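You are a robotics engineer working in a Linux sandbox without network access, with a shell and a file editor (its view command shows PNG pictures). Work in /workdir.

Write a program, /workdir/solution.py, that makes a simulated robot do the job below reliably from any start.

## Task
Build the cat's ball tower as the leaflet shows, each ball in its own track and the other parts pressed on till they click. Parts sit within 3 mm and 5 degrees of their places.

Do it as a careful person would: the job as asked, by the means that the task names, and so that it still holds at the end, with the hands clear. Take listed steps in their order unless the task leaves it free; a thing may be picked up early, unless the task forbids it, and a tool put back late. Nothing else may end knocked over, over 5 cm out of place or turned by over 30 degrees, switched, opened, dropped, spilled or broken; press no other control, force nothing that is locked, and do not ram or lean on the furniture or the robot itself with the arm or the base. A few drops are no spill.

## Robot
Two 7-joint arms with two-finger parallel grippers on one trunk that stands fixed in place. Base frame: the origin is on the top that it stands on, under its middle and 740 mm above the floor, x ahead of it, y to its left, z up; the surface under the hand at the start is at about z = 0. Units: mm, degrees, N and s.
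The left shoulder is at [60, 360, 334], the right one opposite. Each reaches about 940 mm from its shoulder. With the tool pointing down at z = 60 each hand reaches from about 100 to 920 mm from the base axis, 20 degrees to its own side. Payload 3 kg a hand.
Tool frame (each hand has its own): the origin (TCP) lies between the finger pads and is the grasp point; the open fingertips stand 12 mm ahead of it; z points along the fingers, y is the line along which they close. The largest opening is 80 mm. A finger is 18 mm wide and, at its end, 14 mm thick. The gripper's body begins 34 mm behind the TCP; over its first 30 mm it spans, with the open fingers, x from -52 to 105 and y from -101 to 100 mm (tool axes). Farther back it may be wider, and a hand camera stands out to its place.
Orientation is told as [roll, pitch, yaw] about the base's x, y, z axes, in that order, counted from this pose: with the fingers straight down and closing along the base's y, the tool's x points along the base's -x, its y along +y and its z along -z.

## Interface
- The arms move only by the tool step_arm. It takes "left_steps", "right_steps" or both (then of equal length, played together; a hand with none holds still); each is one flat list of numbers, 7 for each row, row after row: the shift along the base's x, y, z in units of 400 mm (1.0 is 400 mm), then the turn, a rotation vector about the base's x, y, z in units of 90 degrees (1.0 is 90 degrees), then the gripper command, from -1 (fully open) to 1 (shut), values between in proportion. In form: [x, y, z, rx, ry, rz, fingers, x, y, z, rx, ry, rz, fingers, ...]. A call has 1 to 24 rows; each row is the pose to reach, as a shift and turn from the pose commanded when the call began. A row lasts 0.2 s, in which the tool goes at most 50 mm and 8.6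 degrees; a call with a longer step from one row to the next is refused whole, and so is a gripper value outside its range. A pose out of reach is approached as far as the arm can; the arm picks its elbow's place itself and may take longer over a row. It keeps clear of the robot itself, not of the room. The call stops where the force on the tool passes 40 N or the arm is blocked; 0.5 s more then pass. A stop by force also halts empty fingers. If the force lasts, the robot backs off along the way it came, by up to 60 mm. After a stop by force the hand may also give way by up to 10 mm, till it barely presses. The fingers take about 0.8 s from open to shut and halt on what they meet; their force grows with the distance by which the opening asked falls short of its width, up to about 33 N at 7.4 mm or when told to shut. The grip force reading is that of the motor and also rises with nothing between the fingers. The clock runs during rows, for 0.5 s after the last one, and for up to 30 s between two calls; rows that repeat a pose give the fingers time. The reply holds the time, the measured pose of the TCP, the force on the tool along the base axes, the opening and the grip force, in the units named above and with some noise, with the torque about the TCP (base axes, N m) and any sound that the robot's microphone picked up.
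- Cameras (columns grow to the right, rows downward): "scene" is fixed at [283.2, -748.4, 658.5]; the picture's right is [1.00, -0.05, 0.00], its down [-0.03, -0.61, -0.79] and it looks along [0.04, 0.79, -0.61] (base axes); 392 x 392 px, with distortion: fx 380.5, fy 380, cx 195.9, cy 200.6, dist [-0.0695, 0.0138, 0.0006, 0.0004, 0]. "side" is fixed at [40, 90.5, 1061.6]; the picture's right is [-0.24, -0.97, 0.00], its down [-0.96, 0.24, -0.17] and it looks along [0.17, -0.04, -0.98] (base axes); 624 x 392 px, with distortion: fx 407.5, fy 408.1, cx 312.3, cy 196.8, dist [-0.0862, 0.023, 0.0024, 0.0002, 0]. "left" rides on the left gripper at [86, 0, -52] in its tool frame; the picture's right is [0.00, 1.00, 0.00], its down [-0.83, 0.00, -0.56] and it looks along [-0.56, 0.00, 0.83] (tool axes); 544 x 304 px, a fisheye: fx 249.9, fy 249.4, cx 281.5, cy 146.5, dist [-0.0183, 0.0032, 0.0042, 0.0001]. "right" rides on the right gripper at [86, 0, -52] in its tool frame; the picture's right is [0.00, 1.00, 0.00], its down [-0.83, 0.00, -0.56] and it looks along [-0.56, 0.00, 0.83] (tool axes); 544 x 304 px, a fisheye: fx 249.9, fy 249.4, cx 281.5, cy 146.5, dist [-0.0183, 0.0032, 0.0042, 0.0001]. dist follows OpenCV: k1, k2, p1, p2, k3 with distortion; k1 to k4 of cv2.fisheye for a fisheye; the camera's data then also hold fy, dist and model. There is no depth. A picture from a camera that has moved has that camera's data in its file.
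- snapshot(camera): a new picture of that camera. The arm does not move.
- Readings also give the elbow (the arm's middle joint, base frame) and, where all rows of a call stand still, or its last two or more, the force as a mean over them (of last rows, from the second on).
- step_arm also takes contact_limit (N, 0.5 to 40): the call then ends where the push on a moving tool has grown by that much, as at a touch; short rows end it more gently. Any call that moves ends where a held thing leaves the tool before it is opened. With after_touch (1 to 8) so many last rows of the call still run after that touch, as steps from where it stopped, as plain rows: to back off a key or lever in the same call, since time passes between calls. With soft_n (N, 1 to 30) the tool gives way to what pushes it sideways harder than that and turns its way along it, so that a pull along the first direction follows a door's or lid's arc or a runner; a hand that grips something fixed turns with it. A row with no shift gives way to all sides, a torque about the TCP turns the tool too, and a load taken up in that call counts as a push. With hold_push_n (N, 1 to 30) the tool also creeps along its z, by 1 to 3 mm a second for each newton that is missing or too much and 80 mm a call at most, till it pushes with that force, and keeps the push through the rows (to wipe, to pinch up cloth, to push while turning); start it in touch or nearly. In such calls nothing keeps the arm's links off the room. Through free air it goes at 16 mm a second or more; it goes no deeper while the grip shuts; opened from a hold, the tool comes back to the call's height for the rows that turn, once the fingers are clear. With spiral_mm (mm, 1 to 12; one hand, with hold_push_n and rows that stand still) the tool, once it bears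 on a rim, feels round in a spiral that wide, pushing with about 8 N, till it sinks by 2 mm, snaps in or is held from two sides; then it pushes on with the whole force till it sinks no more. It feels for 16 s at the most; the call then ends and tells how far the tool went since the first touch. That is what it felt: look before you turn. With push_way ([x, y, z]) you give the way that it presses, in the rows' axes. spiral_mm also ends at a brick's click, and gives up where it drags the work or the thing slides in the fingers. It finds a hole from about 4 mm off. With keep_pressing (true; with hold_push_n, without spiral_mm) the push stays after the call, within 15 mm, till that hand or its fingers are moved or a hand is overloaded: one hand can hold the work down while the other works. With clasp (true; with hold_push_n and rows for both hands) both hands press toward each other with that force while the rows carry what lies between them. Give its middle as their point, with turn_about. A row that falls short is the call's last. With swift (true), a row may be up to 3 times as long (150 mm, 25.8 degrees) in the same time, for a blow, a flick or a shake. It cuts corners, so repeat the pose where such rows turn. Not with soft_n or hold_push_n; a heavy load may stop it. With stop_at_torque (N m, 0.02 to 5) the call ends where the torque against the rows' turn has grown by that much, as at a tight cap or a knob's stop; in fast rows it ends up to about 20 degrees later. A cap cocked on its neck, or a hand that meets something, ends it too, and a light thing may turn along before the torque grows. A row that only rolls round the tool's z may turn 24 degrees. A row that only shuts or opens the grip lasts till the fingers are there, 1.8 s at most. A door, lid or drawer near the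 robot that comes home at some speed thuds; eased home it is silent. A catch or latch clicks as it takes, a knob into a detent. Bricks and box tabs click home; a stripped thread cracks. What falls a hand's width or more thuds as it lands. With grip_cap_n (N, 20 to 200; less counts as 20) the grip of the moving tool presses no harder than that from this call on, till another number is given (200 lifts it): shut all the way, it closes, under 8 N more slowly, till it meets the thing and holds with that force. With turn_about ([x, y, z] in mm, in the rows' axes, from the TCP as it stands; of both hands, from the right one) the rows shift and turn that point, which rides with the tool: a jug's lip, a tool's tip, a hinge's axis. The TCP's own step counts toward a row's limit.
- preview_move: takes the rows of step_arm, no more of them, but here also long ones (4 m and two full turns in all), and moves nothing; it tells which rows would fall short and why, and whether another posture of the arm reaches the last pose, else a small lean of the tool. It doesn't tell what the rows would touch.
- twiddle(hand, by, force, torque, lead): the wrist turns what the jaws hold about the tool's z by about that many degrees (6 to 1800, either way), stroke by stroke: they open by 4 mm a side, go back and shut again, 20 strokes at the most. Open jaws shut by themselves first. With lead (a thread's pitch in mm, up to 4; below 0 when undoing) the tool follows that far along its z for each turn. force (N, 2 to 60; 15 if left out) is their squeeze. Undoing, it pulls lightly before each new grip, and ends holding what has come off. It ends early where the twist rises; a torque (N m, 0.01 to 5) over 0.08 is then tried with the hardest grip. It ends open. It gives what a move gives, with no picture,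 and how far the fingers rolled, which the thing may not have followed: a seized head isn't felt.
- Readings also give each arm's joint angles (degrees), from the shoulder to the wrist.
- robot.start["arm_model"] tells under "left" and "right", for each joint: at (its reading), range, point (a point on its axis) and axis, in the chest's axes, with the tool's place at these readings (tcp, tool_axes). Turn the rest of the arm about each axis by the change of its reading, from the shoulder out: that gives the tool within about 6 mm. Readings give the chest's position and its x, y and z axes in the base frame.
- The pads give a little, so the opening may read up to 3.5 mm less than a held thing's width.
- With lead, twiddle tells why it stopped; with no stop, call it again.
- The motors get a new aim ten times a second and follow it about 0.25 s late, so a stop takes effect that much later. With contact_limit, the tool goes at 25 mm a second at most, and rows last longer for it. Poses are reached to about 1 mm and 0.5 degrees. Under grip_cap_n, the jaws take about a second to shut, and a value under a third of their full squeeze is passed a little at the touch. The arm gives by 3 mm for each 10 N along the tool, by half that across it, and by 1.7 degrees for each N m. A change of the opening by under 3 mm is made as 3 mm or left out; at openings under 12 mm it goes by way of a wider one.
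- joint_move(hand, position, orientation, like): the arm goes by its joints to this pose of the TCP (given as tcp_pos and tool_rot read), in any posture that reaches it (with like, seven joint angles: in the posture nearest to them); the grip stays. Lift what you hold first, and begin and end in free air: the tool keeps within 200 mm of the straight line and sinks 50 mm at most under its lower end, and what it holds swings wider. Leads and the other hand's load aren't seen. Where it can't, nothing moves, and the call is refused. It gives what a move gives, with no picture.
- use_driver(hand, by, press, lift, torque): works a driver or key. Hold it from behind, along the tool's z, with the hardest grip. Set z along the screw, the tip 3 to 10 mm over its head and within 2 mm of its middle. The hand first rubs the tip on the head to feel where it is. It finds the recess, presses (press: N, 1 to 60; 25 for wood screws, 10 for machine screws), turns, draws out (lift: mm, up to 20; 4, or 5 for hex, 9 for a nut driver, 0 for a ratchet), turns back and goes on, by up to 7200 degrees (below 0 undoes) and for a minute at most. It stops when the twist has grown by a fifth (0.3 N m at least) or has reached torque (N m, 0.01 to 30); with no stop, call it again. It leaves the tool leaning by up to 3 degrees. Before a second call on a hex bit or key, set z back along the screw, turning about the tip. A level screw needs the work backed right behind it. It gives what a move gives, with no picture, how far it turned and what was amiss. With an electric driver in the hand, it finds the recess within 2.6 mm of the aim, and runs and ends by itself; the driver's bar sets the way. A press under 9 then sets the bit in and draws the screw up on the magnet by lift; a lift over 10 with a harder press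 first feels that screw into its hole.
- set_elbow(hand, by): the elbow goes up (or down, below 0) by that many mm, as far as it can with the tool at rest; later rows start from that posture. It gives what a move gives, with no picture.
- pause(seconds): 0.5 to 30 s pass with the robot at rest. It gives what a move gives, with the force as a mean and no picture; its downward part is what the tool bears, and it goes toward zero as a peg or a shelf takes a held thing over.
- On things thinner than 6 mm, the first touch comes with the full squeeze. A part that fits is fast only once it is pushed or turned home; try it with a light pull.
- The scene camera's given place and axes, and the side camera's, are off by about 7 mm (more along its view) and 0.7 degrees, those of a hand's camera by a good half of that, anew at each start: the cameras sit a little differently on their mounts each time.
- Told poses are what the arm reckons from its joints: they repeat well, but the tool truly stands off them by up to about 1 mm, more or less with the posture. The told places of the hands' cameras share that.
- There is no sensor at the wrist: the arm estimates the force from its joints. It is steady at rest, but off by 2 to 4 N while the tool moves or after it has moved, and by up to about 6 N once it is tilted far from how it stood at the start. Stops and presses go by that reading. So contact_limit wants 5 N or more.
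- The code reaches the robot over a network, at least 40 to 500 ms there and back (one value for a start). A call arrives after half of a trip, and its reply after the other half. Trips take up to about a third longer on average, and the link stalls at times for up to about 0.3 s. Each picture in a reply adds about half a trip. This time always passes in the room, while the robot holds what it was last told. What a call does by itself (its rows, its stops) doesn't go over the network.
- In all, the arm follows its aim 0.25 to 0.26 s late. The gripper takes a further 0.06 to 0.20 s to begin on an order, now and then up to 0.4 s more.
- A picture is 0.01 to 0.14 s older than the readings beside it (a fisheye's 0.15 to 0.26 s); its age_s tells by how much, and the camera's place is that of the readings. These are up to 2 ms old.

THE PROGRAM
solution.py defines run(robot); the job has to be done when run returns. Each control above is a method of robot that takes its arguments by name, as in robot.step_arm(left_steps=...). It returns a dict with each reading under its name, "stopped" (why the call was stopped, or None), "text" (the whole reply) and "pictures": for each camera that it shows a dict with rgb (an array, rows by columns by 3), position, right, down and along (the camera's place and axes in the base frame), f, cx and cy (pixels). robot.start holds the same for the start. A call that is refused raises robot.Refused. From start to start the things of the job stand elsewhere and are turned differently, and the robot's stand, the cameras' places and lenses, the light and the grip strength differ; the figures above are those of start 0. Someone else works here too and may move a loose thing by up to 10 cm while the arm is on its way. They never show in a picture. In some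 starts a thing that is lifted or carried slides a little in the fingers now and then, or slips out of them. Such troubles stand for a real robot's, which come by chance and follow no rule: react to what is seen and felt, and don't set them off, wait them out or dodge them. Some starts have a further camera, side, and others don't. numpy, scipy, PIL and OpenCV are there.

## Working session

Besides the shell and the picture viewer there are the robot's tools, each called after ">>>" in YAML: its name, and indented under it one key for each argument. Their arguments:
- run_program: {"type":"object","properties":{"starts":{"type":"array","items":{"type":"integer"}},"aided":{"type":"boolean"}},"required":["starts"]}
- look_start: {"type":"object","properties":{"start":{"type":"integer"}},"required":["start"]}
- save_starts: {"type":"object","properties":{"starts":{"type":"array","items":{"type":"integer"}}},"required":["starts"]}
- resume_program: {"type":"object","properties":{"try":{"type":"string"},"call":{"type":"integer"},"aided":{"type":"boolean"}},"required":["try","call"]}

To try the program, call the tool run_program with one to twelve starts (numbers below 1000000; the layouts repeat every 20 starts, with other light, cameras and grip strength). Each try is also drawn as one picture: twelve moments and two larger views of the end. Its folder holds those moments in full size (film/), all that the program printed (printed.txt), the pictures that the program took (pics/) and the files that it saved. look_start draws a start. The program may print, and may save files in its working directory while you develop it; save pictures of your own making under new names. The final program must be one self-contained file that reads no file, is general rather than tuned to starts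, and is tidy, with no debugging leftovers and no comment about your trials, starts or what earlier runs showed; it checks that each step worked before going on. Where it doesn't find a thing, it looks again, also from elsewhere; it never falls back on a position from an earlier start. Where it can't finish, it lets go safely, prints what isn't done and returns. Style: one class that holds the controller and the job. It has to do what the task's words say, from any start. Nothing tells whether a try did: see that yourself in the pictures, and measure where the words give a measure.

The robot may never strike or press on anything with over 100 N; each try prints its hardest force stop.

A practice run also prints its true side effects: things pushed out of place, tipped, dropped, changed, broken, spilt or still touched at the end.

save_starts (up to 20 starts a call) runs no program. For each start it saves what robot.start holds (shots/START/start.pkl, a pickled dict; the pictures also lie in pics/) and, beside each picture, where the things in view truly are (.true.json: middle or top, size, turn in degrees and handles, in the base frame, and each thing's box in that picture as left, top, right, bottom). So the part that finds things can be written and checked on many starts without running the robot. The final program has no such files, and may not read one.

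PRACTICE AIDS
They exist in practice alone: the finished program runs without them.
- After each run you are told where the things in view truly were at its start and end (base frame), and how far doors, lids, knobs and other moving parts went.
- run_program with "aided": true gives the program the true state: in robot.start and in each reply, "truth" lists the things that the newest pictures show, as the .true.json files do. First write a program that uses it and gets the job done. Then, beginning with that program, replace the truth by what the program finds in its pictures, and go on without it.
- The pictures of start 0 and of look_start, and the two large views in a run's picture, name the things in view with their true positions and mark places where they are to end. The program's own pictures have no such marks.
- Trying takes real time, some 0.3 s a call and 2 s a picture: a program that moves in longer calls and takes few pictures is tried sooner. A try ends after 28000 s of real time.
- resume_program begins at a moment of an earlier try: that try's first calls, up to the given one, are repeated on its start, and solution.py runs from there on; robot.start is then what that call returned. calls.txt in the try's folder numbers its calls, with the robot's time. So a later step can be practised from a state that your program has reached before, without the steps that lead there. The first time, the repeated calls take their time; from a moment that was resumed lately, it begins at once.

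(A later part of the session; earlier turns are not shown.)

>>> run_program:
  starts: [157,171,175,174]
  aided: true

```text
start 157: the program ran to its end; ended at 423 s after 246 calls; force stops 0; side effects: none; picture: runs/062_start157/film.png
truly, at the start (base frame, mm): cat tower base middle [288.0, -42.0, 34.0], turned -62.0 degrees; track ball middle [250.0, 262.0, 22.0], turned -90.0 degrees; track ball middle [250.0, 187.0, 22.0], turned -90.0 degrees; track ball middle [251.0, 337.0, 22.0], turned -90.0 degrees; middle ball track middle [405.0, 271.0, 32.0], turned -90.0 degrees; upper ball track middle [407.0, -384.0, 32.0], turned -92.0 degrees; tower roof middle [262.0, -292.0, 22.0], turned -92.0 degrees; spring stalk middle [243.0, -425.0, 58.0], turned -92.0 degrees; felt pompom middle [489.0, -65.0, 17.0], turned 143.0 degrees; cat tower leaflet middle [634.0, -9.0, 133.0], turned -88.0 degrees; second cat tower tray middle [341.0, -342.0, 9.0], turned -92.0 degrees; first cat tower tray middle [355.0, 252.0, 6.0], turned -90.0 degrees; blue t-shirt middle [349.0, 506.0, 39.0], its own corners (two of the hem, then the upper outer ends) [[353.0, 428.0, 7.0], [322.0, 511.0, 2.0], [448.0, 525.0, 1.0], [277.0, 449.0, 3.0]], the middle of its top edge [424.0, 566.0, 7.0], 15% lying open
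truly, at the end (base frame, mm): cat tower base middle [287.0, -41.0, 34.0], turned -62.0 degrees; track ball middle [220.0, -3.0, 33.0], turned -78.0 degrees; track ball middle [232.0, -10.0, 77.0], turned -105.0 degrees; track ball middle [243.0, -13.0, 121.0], turned -78.0 degrees; middle ball track middle [287.0, -41.0, 84.0], turned -106.0 degrees; upper ball track middle [287.0, -41.0, 128.0], turned -1.0 degrees; tower roof middle [287.0, -41.0, 162.0], turned -120.0 degrees; spring stalk middle [243.0, -425.0, 58.0], turned -92.0 degrees; felt pompom middle [489.0, -65.0, 17.0], turned 143.0 degrees; blue t-shirt middle [349.0, 506.0, 39.0], its own corners (two of the hem, then the upper outer ends) [[353.0, 428.0, 7.0], [322.0, 511.0, 2.0], [448.0, 525.0, 1.0], [277.0, 449.0, 3.0]], the middle of its top edge [424.0, 566.0, 7.0], 15% lying open; cat tower leaflet middle [634.0, -9.0, 133.0], turned -88.0 degrees; first cat tower tray middle [355.0, 252.0, 6.0], turned -90.0 degrees; second cat tower tray middle [341.0, -342.0, 9.0], turned -92.0 degrees

start 171: the program ran to its end; ended at 409 s after 255 calls; force stops 0; side effects: none; picture: runs/062_start171/film.png
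truly, at the start (base frame, mm): cat tower base middle [345.0, 15.0, 34.0], turned 91.0 degrees; track ball middle [228.0, 304.0, 22.0], turned -86.0 degrees; track ball middle [234.0, 229.0, 22.0], turned -86.0 degrees; track ball middle [223.0, 379.0, 22.0], turned -86.0 degrees; middle ball track middle [382.0, 325.0, 32.0], turned -86.0 degrees; upper ball track middle [408.0, -332.0, 32.0], turned -92.0 degrees; tower roof middle [263.0, -239.0, 22.0], turned -92.0 degrees; spring stalk middle [243.0, -372.0, 58.0], turned -92.0 degrees; felt pompom middle [380.0, -209.0, 21.0], turned -73.0 degrees; cat tower leaflet middle [635.0, -72.0, 133.0], turned -91.0 degrees; second cat tower tray middle [341.0, -290.0, 9.0], turned -92.0 degrees; first cat tower tray middle [334.0, 302.0, 6.0], turned -86.0 degrees; blue t-shirt middle [349.0, 556.0, 39.0], its own corners (two of the hem, then the upper outer ends) [[353.0, 478.0, 7.0], [322.0, 561.0, 2.0], [448.0, 575.0, 1.0], [277.0, 499.0, 3.0]], the middle of its top edge [424.0, 616.0, 7.0], 15% lying open
truly, at the end (base frame, mm): cat tower base middle [345.0, 15.0, 34.0], turned 91.0 degrees; track ball middle [277.0, 54.0, 33.0], turned -78.0 degrees; track ball middle [289.0, 47.0, 77.0], turned -103.0 degrees; track ball middle [299.0, 42.0, 121.0], turned -94.0 degrees; middle ball track middle [345.0, 15.0, 84.0], turned -26.0 degrees; upper ball track middle [345.0, 15.0, 128.0], turned 0.0 degrees; tower roof middle [345.0, 15.0, 162.0], turned -135.0 degrees; spring stalk middle [243.0, -372.0, 58.0], turned -92.0 degrees; felt pompom middle [378.0, -210.0, 21.0], turned -72.0 degrees; blue t-shirt middle [349.0, 556.0, 39.0], its own corners (two of the hem, then the upper outer ends) [[353.0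, 478.0, 7.0], [322.0, 561.0, 2.0], [448.0, 575.0, 1.0], [277.0, 499.0, 3.0]], the middle of its top edge [424.0, 616.0, 7.0], 15% lying open; cat tower leaflet middle [635.0, -72.0, 133.0], turned -91.0 degrees; first cat tower tray middle [334.0, 302.0, 6.0], turned -86.0 degrees; second cat tower tray middle [341.0, -290.0, 9.0], turned -92.0 degrees

start 175: the program ran to its end; ended at 415 s after 274 calls; force stops 0; side effects: none; picture: runs/062_start175/film.png
truly, at the start (base frame, mm): cat tower base middle [376.0, -15.0, 34.0], turned -98.0 degrees; track ball middle [281.0, 271.0, 22.0], turned -83.0 degrees; track ball middle [290.0, 196.0, 22.0], turned -83.0 degrees; track ball middle [273.0, 345.0, 22.0], turned -83.0 degrees; middle ball track middle [434.0, 299.0, 32.0], turned -83.0 degrees; upper ball track middle [463.0, -332.0, 32.0], turned -89.0 degrees; tower roof middle [315.0, -245.0, 22.0], turned -89.0 degrees; spring stalk middle [301.0, -379.0, 58.0], turned -89.0 degrees; felt pompom middle [431.0, -193.0, 21.0], turned 12.0 degrees; cat tower leaflet middle [688.0, -67.0, 133.0], turned -89.0 degrees; second cat tower tray middle [395.0, -293.0, 9.0], turned -89.0 degrees; first cat tower tray middle [387.0, 273.0, 6.0], turned -83.0 degrees; blue t-shirt middle [399.0, 555.0, 39.0], its own corners (two of the hem, then the upper outer ends) [[403.0, 478.0, 7.0], [372.0, 561.0, 2.0], [499.0, 575.0, 1.0], [327.0, 499.0, 3.0]], the middle of its top edge [474.0, 616.0, 7.0], 15% lying open
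truly, at the end (base frame, mm): cat tower base middle [376.0, -14.0, 34.0], turned -98.0 degrees; track ball middle [308.0, 25.0, 33.0], turned -84.0 degrees; track ball middle [319.0, 18.0, 77.0], turned -98.0 degrees; track ball middle [329.0, 12.0, 121.0], turned -88.0 degrees; middle ball track middle [376.0, -14.0, 84.0], turned -109.0 degrees; upper ball track middle [376.0, -14.0, 128.0], turned -169.0 degrees; tower roof middle [376.0, -14.0, 162.0], turned -141.0 degrees; spring stalk middle [301.0, -379.0, 58.0], turned -89.0 degrees; felt pompom middle [443.0, -225.0, 21.0], turned 31.0 degrees; blue t-shirt middle [399.0, 555.0, 39.0], its own corners (two of the hem, then the upper outer ends) [[403.0, 478.0, 7.0], [372.0, 561.0, 2.0], [499.0, 575.0, 1.0], [327.0, 499.0, 3.0]], the middle of its top edge [474.0, 616.0, 7.0], 15% lying open; cat tower leaflet middle [688.0, -67.0, 133.0], turned -89.0 degrees; second cat tower tray middle [395.0, -293.0, 9.0], turned -89.0 degrees; first cat tower tray middle [387.0, 274.0, 6.0], turned -83.0 degrees

start 174: the program ran to its end; ended at 491 s after 294 calls; force stops 0; side effects: none; picture: runs/062_start174/film.png
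truly, at the start (base frame, mm): cat tower base middle [315.0, -90.0, 34.0], turned -7.0 degrees; track ball middle [230.0, 227.0, 22.0], turned -90.0 degrees; track ball middle [229.0, 152.0, 22.0], turned -90.0 degrees; track ball middle [230.0, 302.0, 22.0], turned -90.0 degrees; middle ball track middle [385.0, 236.0, 32.0], turned -90.0 degrees; upper ball track middle [414.0, -402.0, 32.0], turned -88.0 degrees; tower roof middle [263.0, -320.0, 22.0], turned -88.0 degrees; spring stalk middle [253.0, -453.0, 58.0], turned -88.0 degrees; felt pompom middle [383.0, -249.0, 21.0], turned 151.0 degrees; cat tower leaflet middle [636.0, -72.0, 133.0], turned -87.0 degrees; second cat tower tray middle [345.0, -365.0, 9.0], turned -88.0 degrees; first cat tower tray middle [335.0, 217.0, 6.0], turned -90.0 degrees
truly, at the end (base frame, mm): cat tower base middle [317.0, -71.0, 34.0], turned -6.0 degrees; track ball middle [244.0, -39.0, 33.0], turned -49.0 degrees; track ball middle [254.0, -46.0, 77.0], turned -63.0 degrees; track ball middle [265.0, -51.0, 121.0], turned -40.0 degrees; middle ball track middle [317.0, -71.0, 84.0], turned -105.0 degrees; upper ball track middle [317.0, -71.0, 128.0], turned -154.0 degrees; tower roof middle [317.0, -71.0, 162.0], turned -133.0 degrees; spring stalk middle [253.0, -453.0, 58.0], turned -88.0 degrees; felt pompom middle [432.0, -293.0, 21.0], turned -77.0 degrees; blue t-shirt middle [349.0, 456.0, 39.0], its own corners (two of the hem, then the upper outer ends) [[353.0, 378.0, 7.0], [322.0, 461.0, 2.0], [448.0, 475.0, 1.0], [277.0, 399.0, 3.0]], the middle of its top edge [424.0, 516.0, 7.0], 15% lying open; cat tower leaflet middle [636.0, -72.0, 133.0], turned -87.0 degrees; first cat tower tray middle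 [335.0, 217.0, 6.0], turned -90.0 degrees; second cat tower tray middle [345.0, -365.0, 9.0], turned -88.0 degrees
```

```bash
cd /workdir && for s in 157 171 175 174; do echo "--- $s"; grep -E "plan |INJECT|^adding|^moving|^reaching|gave up|REACHED|Not on|No click|fit (orange|green|roof) [lr]2 " runs/062_start$s/printed.txt | grep -v "tilt 0$" | cut -c1-130 | uniq -c | head -22; done
```

```text
--- 157
      1   [24] plan 0
      1   [61] INJECT drop orange [370.66 178.16  60.08   0.15   0.22]
      1 adding the orange part: the orange part slipped out of the fingers
      1 adding the orange part: the orange part has moved
      1     [73] fit orange l2 [370.5  177.57   9.03  -0.14   0.02] 0.59 err [ 0.51 -1.36  0.03] tilt 3
      1     [73] fit orange l2 [370.6  178.19   8.4   -3.45   0.22] 0.89 err [ 0.7   0.88 -0.65] tilt 3
      1   [137] INJECT drop green [ 372.49 -281.02   49.35   -0.2     0.31]
      1 adding the green part: the green part slipped out of the fingers
      1 adding the green part: the green part has moved
      1     [149] fit green r2 [ 372.44 -281.42   13.39    7.14    2.81] 0.92 err [ 0.81 -0.9  -0.86] tilt 8
      1   [212] INJECT drop roof [ 269.79 -223.4    60.44   -0.24   -0.08]
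      1 adding the roof part: the roof part slipped out of the fingers
      1 adding the roof part: the roof part has moved
      1     [225] fit roof r2 [ 269.91 -222.97   11.18    0.08   -0.02] 0.55 err [-0.1   2.01  1.18] tilt 6
      1     [225] fit roof r2 [ 269.94 -223.47    9.44    5.91   -0.37] 1.00 err [-0.17 -0.32 -0.66] tilt 6
      1 REACHED stalk
--- 171
      1   [24] plan 1
      1   [61] INJECT drop orange [366.09 179.04  89.7   -0.2    0.06]
      1 adding the orange part: the orange part slipped out of the fingers
      1 adding the orange part: the orange part has moved
      1     [73] fit orange l2 [365.86 176.85  19.95 -10.08   1.3 ] 0.94 err [ 1.49 -0.25  0.51] tilt 10
      1   [136] INJECT drop green [ 371.88 -134.12  124.77   -0.23   -0.03]
      1 adding the green part: the green part slipped out of the fingers
      1 adding the green part: the green part has moved
      1     [148] fit green r2 [ 372.08 -133.04   56.56   14.85    4.93] 0.84 err [ 0.46 -0.21 -0.47] tilt 16
      1   [214] INJECT drop roof [337.92  -4.72 170.47  -0.1    0.38]
      1 adding the roof part: the roof part slipped out of the fingers
      1 adding the roof part: the roof part has moved
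      1     [226] fit roof r2 [ 288.8  -101.37   40.66   40.72  -11.01] 0.89 err [-0.35 -0.04 -1.  ] tilt 42
      1 adding the roof part: the roof part has moved
      1     [233] fit roof r2 [ 289.2  -101.63   40.88   40.94  -10.32] 0.82 err [ 0.24 -0.36 -0.79] tilt 42
      1 REACHED stalk
--- 175
      1   [24] plan 2
      1   [61] INJECT drop orange [381.52  10.7   85.22   0.01  -0.7 ]
      1 adding the orange part: the orange part slipped out of the fingers
      1 adding the orange part: the orange part has moved
      1     [73] fit orange l2 [476.34  61.02  24.77 -10.3   11.53] 0.93 err [-0.1   1.    0.76] tilt 16
      1   [137] INJECT drop green [386.27 -53.16 125.14  -0.1   -0.04]
      1 adding the green part: the green part slipped out of the fingers
      1 adding the green part: the green part has moved
      1     [149] fit green r2 [ 409.   -131.07   49.23   40.2    12.44] 0.86 err [ 2.54 -0.99 -1.99] tilt 37
      1   [215] INJECT drop roof [ 339.83 -148.93  170.03    0.03    0.31]
      1 adding the roof part: the roof part slipped out of the fingers
      1 adding the roof part: the roof part has moved
      1 adding the roof part: the roof part wasn't where it was expected
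      1 adding the roof part: the roof part has moved
      1     [252] fit roof r2 [ 351.45 -133.72   45.1    41.28   -8.87] 1.00 err [-0.09  0.45  0.43] tilt 42
      1 REACHED stalk
--- 174
      1   [24] plan 3
      1 adding the orange part: the orange part slipped out of the fingers
      1 adding the orange part: the orange part has moved
      1   [134] INJECT drop green [ 371.33 -268.16   59.83   -0.16   -0.17]
      1 adding the green part: the green part slipped out of the fingers
      1 adding the green part: the green part has moved
      1     [146] fit green r2 [ 372.34 -267.72   30.96   22.11    1.34] 0.99 err [ 1.98 -0.26 -1.1 ] tilt 21
      1 adding the green part: the green part slipped out of the fingers
      1 adding the green part: the green part has moved
      1     [164] fit green r2 [ 426.3  -232.69   21.86  -17.22   -1.08] 0.94 err [-0.22  0.6  -0.4 ] tilt 17
      1   [230] INJECT drop roof [ 286.07 -221.9    62.21    0.9    -0.62]
      1 adding the roof part: the roof part slipped out of the fingers
      1 adding the roof part: the roof part has moved
      1     [244] fit roof r2 [ 285.99 -220.29   17.7    13.59   -2.37] 1.00 err [-0.75  0.48 -0.82] tilt 14
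      1 adding the roof part: the roof part has moved
      1     [253] fit roof r2 [ 286.68 -221.05    9.7     0.03   -0.01] 0.54 err [ 0.68  3.94 -8.3 ] tilt 14
      1     [253] fit roof r2 [ 286.81 -220.59   17.56   13.34   -2.34] 1.00 err [ 0.08  0.26 -0.94] tilt 14
      1 REACHED stalk
```

```bash
cd /workdir && ls && cat mk.sh && grep -n "aslant" -r src && awk 'length>120 {print FILENAME": "FNR": "length}' src/*.py
```

```text
__pycache__
base.py
bundle.pkl
bundle.py
cam.py
col.py
core.py
data.py
ed.py
exp1.py
exp10.py
exp11.py
exp2.py
exp21.py
exp22.py
exp23.py
exp24.py
exp25.py
exp26.py
exp27.py
exp28.py
exp29.py
exp3.py
exp30.py
exp31.py
exp4.py
exp5.py
exp6.py
exp7.py
exp8.py
exp9.py
final_v1.py
final_v2.py
final_v3.py
final_v4.py
fitdev.py
lg.sh
mk.sh
mkres.py
mont.py
off.py
pc.py
pics
prof.py
pv.py
runs
shots
show.py
solution.py
src
src_bak1
src_v1
src_v2
src_v3
src_v4
start0
v
vt.py
vt2.py
vt3.py
vt4.py
vt5.py
vt6.py
vt7.py
#!/bin/bash
cd /workdir; cat src/a_head.py src/b_motion.py src/c_vision.py src/d_map.py src/e_job.py > core.py
if [ "$1" = final ]; then cp core.py solution.py; else cat core.py src/z_dev.py $1 > solution.py; fi
python3 -m py_compile solution.py && wc -l core.py
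src/e_job.py:61:        place = self.aslant(views, name, [seen]) if place is None else place
src/d_map.py:110:    def aslant(self, views, name, guesses):
src/d_map.py:127:        return self.aslant([view], name, known + self.spots(view, name, 15)[:2] + self.spots(view, name, SEAT[name])[:2])
src/d_map.py: 127: 121
src/z_dev.py: 6: 150
src/z_dev.py: 13: 217
src/z_dev.py: 24: 144
src/z_dev.py: 27: 137
src/z_dev.py: 29: 126
src/z_dev.py: 35: 154
src/z_dev.py: 45: 133
src/z_dev.py: 62: 211
```

```bash
cd /workdir && cat src/a_head.py src/b_motion.py src/c_vision.py
```

```text
"""Builds the cat's ball tower, guided by the two hand cameras.

Units are mm, degrees and N. A hand's pose is [x, y, z, yaw, pitch]; a positive pitch leans the
hand away from its camera's side. A part's place is [x, y, z, tilt about x, tilt about y] of the
middle of its foot, or of its centre if it is a ball.
"""
import cv2
import numpy as np
from scipy.ndimage import distance_transform_edt, map_coordinates
from scipy.optimize import least_squares
from scipy.spatial.transform import Rotation

SIDE = {"left": 1, "right": -1}
OTHER = {"left": "right", "right": "left"}
SHOULDER = np.array([60.0, 360.0])
UP = np.array([0.0, 0.0, 1.0, 0.0, 0.0])
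CELL = 3.0
LEAFLET_WIDTH, LEAFLET_HEIGHT, LEAFLET_LEAN = 420.0, 270.0, np.radians(25)

# Each part is a stack of convex turned pieces, each piece a list of (radius, height).
ARC = np.radians(np.linspace(-90, 90, 25))
BALL = [np.c_[16 * np.cos(ARC), 16 * np.sin(ARC)]]
FELT_ARC = np.radians(np.linspace(-62.7, 90, 22))
SHAPES = {
    "base": [[(100, 13), (100, 29.7)], [(23, 26), (23, 56)], [(11, 56), (11, 68)]],
    "orange": [[(88, 0), (88, 17.6)], [(22.5, 14), (22.5, 44)], [(11, 44), (11, 56)]],
    "green": [[(76, 0), (76, 17.6)], [(22.5, 14), (22.5, 44)], [(11, 44), (11, 56)]],
    "roof": [[(64, 5), (64, 5.8), (20, 20)], [(20, 20), (20, 36)]],
    "stalk": [[(9, 12), (9, 40)], [(7, 87), (7, 93)], [(3, 93), (3, 103)], [(4, 40), (4, 87)]],
    "pompom": [np.c_[18 * np.cos(FELT_ARC), 18 * np.sin(FELT_ARC)]],
    "red": BALL, "yellow": BALL, "blue": BALL,
}
SHAPES = {name: [np.array(piece, float) for piece in pieces] for name, pieces in SHAPES.items()}
BALLS = ("red", "yellow", "blue")
SPHERES = BALLS + ("pompom",)
WIDE = ("base", "orange", "green", "roof")
HEIGHT = {name: max(piece[-1, 1] for piece in pieces) for name, pieces in SHAPES.items()}
# Sections (radius, height) by which a part is first spotted.
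SECTIONS = {
    "base": [(100, 24)], "orange": [(88, 12)], "green": [(76, 12)], "roof": [(64, 6)],
    "stalk": [(10, 22), (10, 30), (8, 91)], "pompom": [(18, 0)],
    "red": [(16, 0)], "yellow": [(16, 0)], "blue": [(16, 0)],
}
# Hue and its half width, and the saturations over which a pixel comes to count as the colour.
COLOURS = {
    "base": (180, 30, 0.07, 0.22), "green": (231, 27, 0.08, 0.22), "blue": (129, 27, 0.08, 0.22),
    "pompom": (30, 42, 0.02, 0.08), "red": (-4, 13, 0.25, 0.45), "orange": (-30, 22, 0.20, 0.32),
    "yellow": (-70, 18, 0.12, 0.24),
}
# The leaflet's order, and each part's height when it lies loose and when it is on the tower.
STEPS = ("red", "orange", "yellow", "green", "blue", "roof", "stalk", "pompom")
LOOSE = {"base": 0, "orange": 4, "green": 4, "roof": 4, "stalk": 6, "pompom": 18, "red": 20, "yellow": 20, "blue": 20}
SEAT = {"base": 0, "orange": 56, "green": 100, "roof": 144, "stalk": 168, "pompom": 276.3,
        "red": 33, "yellow": 77, "blue": 121}
# How far from the tower's axis each ball is let go.
CHANNEL = {"red": 78.0, "yellow": 66.0, "blue": 53.5}
# Where a part is gripped (height over its origin), its width there, the opening to come with,
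# and the pitches that suit it.
GRIPS = {
    "orange": (34, 44, 64, (0, 10)), "green": (34, 44, 64, (0, 10)),
    "roof": (33, 39, 58, (0, 10, 20, 30, 40)), "stalk": (91, 13, 44, (20, 30, 40, 50)),
    "pompom": (7, 33, 48, (0, 10, 20, 30, 40, 50)),
    **{ball: (7, 31, 52, (0, 10, 20, 30, 40, 45, 50, 55)) for ball in BALLS},
}
# Sideways shifts by which a part feels for its seat.
ASIDE = [np.r_[radius * np.cos(angle), radius * np.sin(angle), 0, 0, 0]
         for radius, count in ((0, 1), (1.5, 6), (2.6, 9), (3.7, 12))
         for angle in np.radians(np.linspace(0, 360, count, endpoint=False) + 20 * radius)]
# Poses of the left hand for waiting, for looking over the table, for showing the pompom and for
# examining it; the right hand mirrors them.
PARK = (370, 450, 380, 0, 34)
OUTLOOKS = ((335, 290, 400, 0, 17), (450, 330, 400, 0, 34), (340, 130, 420, -50, 20), (420, 470, 380, 20, 34))
SHOWINGS = [(430, 30, 510, 90, pitch) for pitch in (90, 135, 45)]
EXAMINING = (430, 60, 425, 90, 115)
EASY_JOINTS = [0, -20, 0, 130, 0, 100, 0]
# Boxes (x from, x to, y from, y to, z from, z to) round the hand, in its tool frame.
HAND_BOXES = np.array([
    (-23, 23, -103, 103, -70, -34), (-32, 32, -103, 103, -112, -70), (-52, -25, -19, 19, -85, -45),
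    (68, 105, -28, 28, -84, -42), (30, 70, -10, 10, -100, -62), (-50, 50, -95, 95, -160, -112),
    (-65, 65, -65, 65, -275, -160)], float)


class TowerBuilder:
    """Controller and job."""

    def __init__(self, robot):
        self.robot = robot
        self.troubles = (RuntimeError, ValueError, cv2.error, robot.Refused)
        self.readings = dict(robot.start)
        self.attitude = {hand: np.array(self.reading(hand, "tool_rot")[[2, 1]]) for hand in SIDE}
        self.opening = {hand: 80.0 for hand in SIDE}
        self.hand_cloud = self.box_cloud(HAND_BOXES, 13)
        self.mount = {hand: np.zeros(6) for hand in SIDE}  # each camera's shift and turn off its told place
        self.grid = np.dstack(np.meshgrid(np.arange(90, 730, CELL), np.arange(-660, 660, CELL), indexing="ij"))
        self.rims = self.heaps = np.full(self.grid.shape[:2], 999.0)  # distances from trays' rims and from cloth
        self.leaflet = None
        self.at = {}  # each part's place
        self.first_places = None
        self.built = ["base"]
        self.measured_by = None  # the hand that last measured the tower
        self.load = None  # the held part and how it sits in the hand
        self.home = None  # where it was taken from
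        self.worker = "left"  # the hand that brought the last part
        self.clicks = 0  # heard since the last part was taken
        self.snags = []  # where fingertips have met something unmapped
        self.doubts = []

    # ------------------------------------------------------------------ robot

    def call(self, control, **arguments):
        reply = getattr(self.robot, control)(**arguments)
        if control != "preview_move":
            self.readings.update(reply)
        sounds = " ".join(line for line in reply["text"].splitlines() if "heard" in line)
        self.clicks += "snap" in sounds or "click" in sounds
        return reply

    def reading(self, hand, name):
        return np.array(self.readings[f"{hand}_{name}"], float)

    def pose(self, hand):
        return np.r_[self.reading(hand, "tcp_pos"), self.attitude[hand]]

    def measured_axes(self, hand):
        return Rotation.from_euler("xyz", self.reading(hand, "tool_rot"), degrees=True).as_matrix() * [-1, 1, -1]

    def rows(self, hand, poses, most_turn=8.4):
        """The argument of step_arm or preview_move that leads a hand through poses."""
        position, axes = self.reading(hand, "tcp_pos"), self.measured_axes(hand)
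        rows, turned = [], Rotation.identity()
        for pose in poses:
            turn = (Rotation.from_matrix(self.axes(pose) @ axes.T) * turned.inv()).as_rotvec(degrees=True)
            turn *= most_turn / max(np.linalg.norm(turn), most_turn)
            turned = Rotation.from_rotvec(turn, degrees=True) * turned
            rows += [*(pose[:3] - position) / 400, *turned.as_rotvec(degrees=True) / 90, 1 - self.opening[hand] / 40]
        return {f"{hand}_steps": [float(number) for number in rows]}

    def stay(self, hand, count=1):
        """Rows that move nothing but the fingers."""
        row = [0.0] * 6 + [1 - self.opening[hand] / 40]
        self.call("step_arm", **{f"{hand}_steps": row * count})

    def jaws(self, hand, opening):
        self.opening[hand] = float(opening)
        self.stay(hand)

    def glide(self, hand, goal, step=44.0, touch=None):
        """An eased straight move with rows of at most step mm. Returns whether it ended at a touch."""
        if self.holds(hand):
            step = min(step, 30.0)
        options = {"contact_limit": touch} if touch else {}
        part = 0
        while part < 1:
            start = self.pose(hand)
            span = goal - start
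            need = max(np.linalg.norm(span[:3]) / step, np.hypot(*span[3:]) / 7.8, 1e-6)
            part = min(1.0, 20 / need)
            count = int(np.ceil(need * part - 1e-9)) + (2 if step > 10 and need > 1 else 0)
            index = np.arange(1, count + 1)
            pace = np.cumsum(np.minimum(np.minimum(index, index[::-1]), 3 if step > 10 else 1))
            poses = [start + span * part * done for done in np.r_[pace, pace[-1]] / pace[-1]]
            stopped = self.call("step_arm", **self.rows(hand, poses), **options)["stopped"]
            reached = min([start] + poses, key=lambda pose: np.linalg.norm(self.axes(pose) - self.measured_axes(hand)))
            self.attitude[hand] = (reached if stopped else poses[-1])[3:]
            self.check_load(hand)
            if stopped and "left the tool" in stopped:
                part = 0
            elif stopped and touch:
                return True
            elif stopped:
                raise RuntimeError(f"the {hand} arm was stopped: {stopped}")
            elif np.linalg.norm(self.reading(hand, "tcp_pos") - poses[-1][:3]) > 8:
                self.attitude[hand] = reached[3:]
                raise RuntimeError(f"the {hand} arm fell short")
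        return False

    def shift(self, hand, rise, step=4.0):
        """A slow move straight up."""
        self.glide(hand, self.pose(hand) + rise * UP, step)

    def holds(self, hand):
        return self.load is not None and self.load["hand"] == hand

    def check_load(self, hand):
        """Follows the held part, and notices when the fingers have lost it."""
        if not self.holds(hand):
            return
        if self.reading(hand, "grip_width") < self.load["width"] - 7:
            self.lose_load()
        self.at[self.load["name"]] = self.carried(self.reading(hand, "tcp_pos"), self.measured_axes(hand))

    def lose_load(self):
        """Notes where a lost part is to be sought first: on its seat if it was over that, else where it came from."""
        name, self.load = self.load["name"], None
        self.at[name] = np.r_[self.at[name][:2], SEAT[name], 0, 0]
        if not self.near_seat(name):
            self.at[name] = self.home
        raise RuntimeError(f"the {name} part slipped out of the fingers")

    def hold(self, hand, name, place):
        """Notes how a part sits in the hand."""
        axes = self.measured_axes(hand)
        self.load = {"hand": hand, "name": name, "width": float(self.reading(hand, "grip_width")),
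                     "offset": (place[:3] - self.reading(hand, "tcp_pos")) @ axes,
                     "axis": self.tilt(place)[:, 2] @ axes}
        self.at[name] = place

    def carried(self, position, axes):
        """The held part's place for a position and axes of the tool."""
        axis = UP[:3] if self.load["name"] in BALLS else axes @ self.load["axis"]
        lean = np.degrees(np.arccos(np.clip(axis[2], -1, 1))) / max(np.hypot(axis[0], axis[1]), 1e-9)
        return np.r_[position + axes @ self.load["offset"], -axis[1] * lean, axis[0] * lean]

    def bringing(self, point, yaw, pitch):
        """The pose that puts the held part's origin at a point."""
        pose = np.r_[point[:3], yaw, pitch]
        pose[:3] -= self.axes(pose) @ self.load["offset"]
        return pose

    # ------------------------------------------------------------------ planning

    @staticmethod
    def box_cloud(boxes, spacing):
        clouds = []
        for box in boxes:
            ticks = [np.linspace(low, high, int((high - low) / spacing) + 2) for low, high in box.reshape(3, 2)]
            points = np.stack(np.meshgrid(*ticks), -1).reshape(-1, 3)
            clouds.append(points[((points == box[::2]) | (points == box[1::2])).any(1)])
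        return np.concatenate(clouds)

    def room(self, hand, points, ignore=()):
        """How far points are from everything but the table, the cloth and the ignored parts."""
        other = OTHER[hand]
        boxes = np.vstack([HAND_BOXES, self.finger_boxes(self.opening[other])])
        gaps = [self.leaflet_gap(points), self.stand_gap(points), self.map_gap(points, self.rims, 12) + 2,
                self.box_gap((points - self.reading(other, "tcp_pos")) @ self.measured_axes(other), boxes) - 30]
        for name, place in self.at.items():
            if name not in ignore and np.linalg.norm(points[:, :2] - place[:2], axis=1).min() < 170:
                gaps.append(self.part_gap(points, name, place))
        return np.min(gaps)

    def clearance(self, hand, pose, opening=None, working_on=()):
        """The room round a hand and its load. Fingers and load may touch the parts that it is working on."""
        axes = self.axes(pose)
        held = (self.load["name"],) if self.holds(hand) else ()
        if opening is None:
            opening = self.load["width"] if held else self.opening[hand]
        body = pose[:3] + self.hand_cloud @ axes.T
        near = pose[:3] + self.box_cloud(self.finger_boxes(opening), 8) @ axes.T
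        if held:
            place = self.carried(pose[:3], axes)
            cloud = np.concatenate([self.rings(piece[::1 + len(piece) // 6], 24) for piece in SHAPES[held[0]]])
            near = np.vstack([near, place[:3] + cloud @ self.tilt(place).T])
        return min(self.room(hand, body, held), self.room(hand, near, held + tuple(working_on)), body[:, 2].min() - 4)

    def cloth_gap(self, pose):
        return self.map_gap(pose[:3] + self.hand_cloud @ self.axes(pose).T, self.heaps, 130).min()

    @staticmethod
    def bearing(hand, point):
        """Direction and distance of a point from the hand's shoulder."""
        x, y = point[:2] - SHOULDER * [1, SIDE[hand]]
        return np.degrees(np.arctan2(y, x)), np.hypot(x, y)

    def strain(self, hand, pose):
        """How awkward a pose is for the arm."""
        wrist = pose[:3] - 210 * self.axes(pose)[:, 2]
        twist = abs(pose[3] - self.bearing(hand, pose)[0] / 2)
        cramp = max(300 - self.bearing(hand, wrist)[1], 0)
        return 0.08 * twist + 0.3 * max(twist - 100, 0) + 0.12 * abs(pose[4]) + 0.3 * cramp

    def attitudes(self, hand, point, pitches, spacing=15):
        """Pairs of yaw and pitch for work at a point, the easiest first."""
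        ahead = spacing * np.round(self.bearing(hand, point)[0] / spacing)
        pairs = [(ahead + turn, pitch) for turn in np.arange(-150, 151, spacing) for pitch in pitches]
        return sorted(pairs, key=lambda pair: self.strain(hand, np.r_[point[:2], 0, pair]))

    def route(self, hand, goal, *by_way_of):
        """Waypoints: straight up, across at the lowest clear height, straight down."""
        start = self.pose(hand)
        for height in np.arange(min(start[2], goal[2], 460), 470, 30):
            path = [np.r_[pose[:2], max(pose[2], height), pose[3:]] for pose in (start, *by_way_of, goal)]
            poses = self.along(path, 25, 12)
            if all(self.clearance(hand, pose) > 18 and self.cloth_gap(pose) > 10 for pose in path[:1] + poses):
< truncated lines 285-400 >
...lt(place)
        return np.min([self.piece_gap(local, piece) for piece in SHAPES[name]], axis=0)

    @staticmethod
    def stand_gap(points):
        """Distance from the feet of the robot's arms and trunk."""
        x, y = points[..., 0], np.abs(points[..., 1])
        return np.minimum(np.hypot(x - 45, y - SHOULDER[1]) - 88, np.hypot(x, y) - 70)

    @staticmethod
    def rings(piece, count):
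        angle = np.linspace(0, 2 * np.pi, count, endpoint=False)
        return np.concatenate([np.c_[r * np.cos(angle), r * np.sin(angle), np.full(count, z)]
                               for r, z in piece])

    # ------------------------------------------------------------------ pictures

    def look(self, hand):
        """A picture from a hand's camera, with where the hands stood."""
        picture = self.call("snapshot", camera=hand)["pictures"][hand]
        hands = []
        for each in SIDE:
            boxes = self.finger_boxes(self.reading(each, "grip_width"))
            if each != hand:
                boxes = np.vstack([boxes, HAND_BOXES])
            hands.append((self.reading(each, "tcp_pos"), self.measured_axes(each), boxes))
        return self.make_view(hand, picture, hands)

    @staticmethod
    def make_view(hand, picture, hands):
        rgb = cv2.GaussianBlur(np.asarray(picture["rgb"], np.float32), (0, 0), 0.6)
        light = cv2.GaussianBlur(np.asarray(picture["rgb"], np.float32) ** 1.8, (0, 0), 0.6)
        total = rgb.sum(2) + 10
        chroma = ((rgb[..., 0] - rgb[..., 1]) / total - 0.03) + 1j * ((rgb[..., 2] - rgb[..., 1]) / total + 0.03)
        return {"hand": hand, "rgb": rgb, "light": light, "chroma": chroma, "fields": {}, "hands": hands,
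                "position": np.array(picture["position"], float),
                "axes": np.array([picture["right"], picture["down"], picture["along"]], float),
                "focal": np.array([picture["f"], picture["fy"]]), "dist": np.array(picture["dist"], float),
                "centre": np.array([picture["cx"], picture["cy"]])}

    def eye(self, view):
        """Where the camera truly stood."""
        return view["position"] + self.mount[view["hand"]][:3] @ view["axes"]

    def project(self, view, points, mount=None):
        """Pixel coordinates of points in the base frame."""
        mount = self.mount[view["hand"]] if mount is None else mount
        local = (points - view["position"]) @ view["axes"].T - mount[:3]
        local = local @ Rotation.from_rotvec(mount[3:], degrees=True).as_matrix()
        off_axis = np.maximum(np.hypot(local[..., 0], local[..., 1]), 1e-9)
        angle = np.arctan2(off_axis, local[..., 2])
        bent = angle * np.polyval(np.r_[view["dist"][::-1], 1], np.minimum(angle, 1.4) ** 2)
        return view["centre"] + view["focal"] * local[..., :2] * (bent / off_axis)[..., None]

    @staticmethod
    def in_frame(view, pixels, margin=2):
        height, width = view["rgb"].shape[:2]
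        inside = (pixels >= margin) & (pixels <= np.array([width, height]) - 1 - margin)
        return inside.all(-1) & (np.linalg.norm((pixels - view["centre"]) / view["focal"], axis=-1) < 1.04)

    @staticmethod
    def sample(image, pixels):
        where = [pixels[..., 1], pixels[..., 0]]
        if image.ndim == 2:
            return map_coordinates(image, where, order=1, mode="nearest")
        return np.stack([map_coordinates(image[..., k], where, order=1, mode="nearest") for k in range(3)], -1)

    @staticmethod
    def field(view, name):
        """An image that is higher by about 1 on the part than around it."""
        if name not in view["fields"]:
            rgb, saturation = view["rgb"], np.abs(view["chroma"])
            if name == "roof":
                field = 3.5 * np.log(rgb.min(2) + 25)
            elif name == "stalk":
                field = -2 * np.log(rgb.max(2) + 15) - 5 * np.clip(saturation - 0.04, 0, 0.3)
            else:
                hue, width, low, high = COLOURS[name]
                off_hue = np.abs(np.angle(view["chroma"] * np.exp(-1j * np.radians(hue)), deg=True))
                field = np.clip((saturation - low) / (high - low), 0, 1) * np.clip(3 - 2.5 * off_hue / width, 0, 1)
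                if name == "pompom":
                    field *= cv2.erode(np.clip((0.42 - saturation) / 0.1, 0, 1), np.ones((5, 5), np.uint8))
            view["fields"][name] = field.astype(np.float32)
        return view["fields"][name]

    def unhidden(self, view, points, scene):
        """Which points the camera sees past the hands and the parts in the scene."""
        eye = self.eye(view)
        reach = np.linalg.norm(points - eye, axis=1)
        steps = np.minimum(np.arange(4, reach.max(), 3.0), reach[:, None] - 25)
        rays = points[:, None] + (steps / reach[:, None])[..., None] * (eye - points)[:, None]
        seen = np.ones(len(points), bool)
        for position, axes, boxes in view["hands"]:
            seen &= self.box_gap((rays - position) @ axes, boxes).min(1) > 2
        for name, place in scene.items():
            seen &= self.part_gap(rays, name, place).min(1) > 1
        return seen

    def outline(self, view, name, place, scene):
        """Points on the part's silhouette, in its own frame, with their pixels and outward normals."""
        eye = (self.eye(view) - place[:3]) @ self.tilt(place)
        found = []
        for piece in SHAPES[name][:3]:
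            cloud = self.rings(piece, 120 if len(piece) < 5 else 48)
            ahead = cloud.mean(0) - eye
            frame = np.linalg.svd(ahead[None])[2]
            local = (cloud - eye) @ frame.T
            flat = local[:, 1:] / np.abs(local[:, :1])
            order = cv2.convexHull(flat.astype(np.float32), returnPoints=False).ravel()
            loop = cloud[np.r_[order, order[0]]]
            pixels = self.project(view, place[:3] + loop @ self.tilt(place).T)
            run = np.r_[0, np.cumsum(np.linalg.norm(np.diff(pixels, axis=0), axis=1))]
            at = np.linspace(0, run[-1], int(np.clip(run[-1] / 1.5, 16, 160)), endpoint=False)
            points = np.stack([np.interp(at, run, loop[:, k]) for k in range(3)], 1)
            pixels = self.project(view, place[:3] + points @ self.tilt(place).T)
            normals = (np.roll(pixels, -1, 0) - np.roll(pixels, 1, 0))[:, ::-1] * [1, -1]
            normals /= np.linalg.norm(normals, axis=1, keepdims=True) + 1e-9
            normals *= np.sign(np.sum(normals * (pixels - pixels.mean(0))))
            sight = (points - eye) / np.linalg.norm(points - eye, axis=1, keepdims=True)
            line = points[:, None] + np.arange(-130, 130, 2.0)[:, None] * sight[:, None]
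            free = self.in_frame(view, pixels, 4)
            for other in SHAPES[name]:
                if other is not piece:
                    free &= self.piece_gap(line, other).min(1) > 0.8
            found.append(np.c_[points, pixels, normals][free])
        found = np.concatenate(found)
        if len(found):
            rest = {other: at for other, at in scene.items() if other != name}
            found = found[self.unhidden(view, place[:3] + found[:, :3] @ self.tilt(place).T, rest)]
        return found[:, :3], found[:, 3:5], found[:, 5:]

    def edges(self, view, name, place, scene, reach):
        """The part's border in the picture, sought within reach pixels of its outline."""
        points, pixels, normals = self.outline(view, name, place, scene)
        steps = np.arange(-reach - 3, reach + 3.1, 0.5)
        track = pixels[:, None] + steps[:, None] * normals[:, None]
        level = self.sample(self.field(view, name), track)
        beyond = (level[:, 8:-4] + level[:, 10:-2]) / 2
        score = (level[:, 2:-10] + level[:, 4:-8]) / 2 - beyond
        if name in SPHERES:
            # A sheen can wash the colour out at the border, so any sharp step counts a little.
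            tone = np.log(self.sample(view["rgb"], track) + 25)
            step = np.linalg.norm(tone[:, 3:-9] - tone[:, 9:-3], axis=2)
            score = 6 * step * np.clip(0.35 + score, 0, 1) * (1 - 0.8 * beyond)
        best = np.argmax(np.sqrt(np.maximum(score, 0)) * (1 - 0.4 * (steps[6:-6] / reach) ** 2), axis=1)
        rows = np.arange(len(points))
        near = track[rows[:, None], best[:, None] + np.arange(1, 12)]
        colour = self.sample(view["light"], near)
        change = colour[:, 1] - colour[:, -2]
        good = score[rows, best] > 0.35
        if name in COLOURS:
            shade = colour[:, 1] + colour[:, -2]
            shade /= np.linalg.norm(shade, axis=1, keepdims=True) + 1e-9
            change -= 0.7 * shade * np.sum(change * shade, axis=1, keepdims=True)
            inward = pixels[:, None] - np.arange(2, 15 + reach, 2)[:, None] * normals[:, None]
            good &= self.sample(self.field(view, name), inward).max(1, initial=0) > 0.3
        else:
            good &= self.sample(np.abs(view["chroma"]), near[:, 1]) < 0.11
        slope = np.maximum(-np.diff(np.sum(colour * change[:, None], axis=2), axis=1), 0) ** 2
        shift = steps[best + 6] + slope @ np.arange(-2.25, 2.3, 0.5) / (slope.sum(1) + 1e-9)
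        return points[good], (pixels + shift[:, None] * normals)[good], normals[good], len(points)

    def fit(self, views, guesses, slack, reaches=(8, 4, 2, 2), calibrate=False):
        """Fits parts to their borders in the views.

        slack holds each part's prior spread per coordinate. Returns the places and, for each part, the
        least share of its visible outline that lies on its border in any view that shows it."""
        names = list(guesses)
        pairs = [(v, k) for v in range(len(views)) for k in range(len(names))]
        # Unknowns: the places, a small shift of each view, a swell of each outline, and the camera's mount.
        spread = np.concatenate([*(slack[name] for name in names), np.full(3 * len(views), 0.4),
                                 np.full(len(pairs), 0.35), [3.5, 3.5, 6, 0.35, 0.35, 0.35] if calibrate else []])
        cuts = np.cumsum([5 * len(names), 3 * len(views), len(pairs)])
        start = np.array([guesses[name] for name in names], float)

        def unpack(state):
            moves, shifts, swells, mount = np.split(state * spread, cuts)
            places = start + moves.reshape(-1, 5)
            if "stalk" in guesses:  # it swings about the knob that the fingers hold
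                place = places[names.index("stalk")]
                place[:3] += GRIPS["stalk"][0] * (self.tilt(guesses["stalk"]) - self.tilt(place))[:, 2]
            return places, shifts.reshape(-1, 3), swells, mount if calibrate else None

        def misses(state, borders):
            places, shifts, swells, mount = unpack(state)
            for (v, k), swell, (points, pixels, normals, _) in zip(pairs, swells, borders):
                world = places[k, :3] + shifts[v] + points @ self.tilt(places[k]).T
                yield np.sum((self.project(views[v], world, mount) - pixels) * normals, axis=1) + swell - 0.2

        def residuals(state, borders, scale):
            robust = [4 * scale * np.sign(miss) * np.sqrt(np.log1p((miss / scale) ** 2) * 30 / (len(miss) + 30))
                      for miss in misses(state, borders)]
            return np.concatenate(robust + [state])

        state = np.zeros(len(spread))
        for reach in reaches:
            places, _, _, mount = unpack(state)
            if calibrate and state.any():
                self.mount[views[0]["hand"]] = mount
            scene = {**self.at, **dict(zip(names, places))}
            borders = [self.edges(views[v], names[k], places[k], scene, reach) for v, k in pairs]
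            state = least_squares(residuals, state, args=(borders, reach / 4), max_nfev=12).x
        places, _, _, mount = unpack(state)
        if calibrate:
            self.mount[views[0]["hand"]] = mount
        shares = {name: [] for name in names}
        for (_, k), miss, border in zip(pairs, misses(state, borders), borders):
            if border[3] >= 12:
                shares[names[k]].append(np.sum(np.abs(miss) < 1) / border[3])
        return dict(zip(names, places)), {name: min(share, default=0) for name, share in shares.items()}

    def plan_view(self, view, height):
        """Pixels of the table's grid at a height, and which of its cells the picture shows."""
        if "clear" not in view:
            clear = np.ones(view["rgb"].shape[:2], np.uint8)
            for position, axes, boxes in view["hands"]:
                for box in boxes:
                    corners = np.stack(np.meshgrid(box[:2], box[2:4], box[4:]), -1).reshape(-1, 3) @ axes.T + position
                    if ((corners - view["position"]) @ view["axes"][2]).min() > 5:
                        cv2.fillConvexPoly(clear, cv2.convexHull(self.project(view, corners).astype(np.int32)), 0)
            view["clear"] = cv2.erode(clear, np.ones((7, 7), np.uint8)).astype(np.float32)
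        pixels = self.project(view, np.dstack([self.grid, np.full(self.grid.shape[:2], height)]))
        return pixels, self.in_frame(view, pixels) & (self.sample(view["clear"], pixels) > 0.5)

    def spots(self, view, name, origin, count=5):
        """The likeliest places of a standing part: where it differs from what lies all round it."""
        responses = []
        for radius, height in SECTIONS[name]:
            pixels, shown = self.plan_view(view, origin + height)
            level = self.sample(self.field(view, name), pixels) * shown
            span = np.arange(-int(radius / CELL) - 4, int(radius / CELL) + 5) * CELL
            offset = span[:, None] + 1j * span
            inner = (np.abs(offset) <= radius - 1) & (np.abs(offset) > radius - 12)
            outer = (np.abs(offset) > radius + 2) & (np.abs(offset) <= radius + 10)

            def mean_over(zone):
                kernel = zone.astype(np.float32) / zone.sum()
                weight = cv2.filter2D(shown.astype(np.float32), -1, kernel, borderType=cv2.BORDER_CONSTANT)
                total = cv2.filter2D(level, -1, kernel, borderType=cv2.BORDER_CONSTANT)
                return total / np.maximum(weight, 0.01), weight > 0.6

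            sectors = []
            for way in np.exp(2j * np.pi * np.arange(8) / 8):
                sector = np.abs(np.angle(offset / way)) <= np.pi / 8
                inside, seen_inside = mean_over(inner & sector if radius > 20 else inner)
                outside, seen_outside = mean_over(outer & sector)
                sectors.append(np.where(seen_inside & seen_outside, np.tanh(inside - outside), 0.1))
            responses.append(np.average(np.sort(sectors, axis=0), axis=0, weights=[2, 3, 3, 2, 1, 1, 1, 1]))
        score = np.mean(responses, axis=0)
        ground = np.dstack([self.grid, np.zeros(score.shape)])
        score[(self.leaflet_gap(ground) < 5) | (self.stand_gap(ground) < 0)] = 0
        peaks = (score >= cv2.dilate(score, np.ones((9, 9), np.uint8))) & (score > 0.15)
        return [np.r_[xy, origin, 0, 0] for xy in self.grid[peaks][np.argsort(-score[peaks])[:count]]]
```

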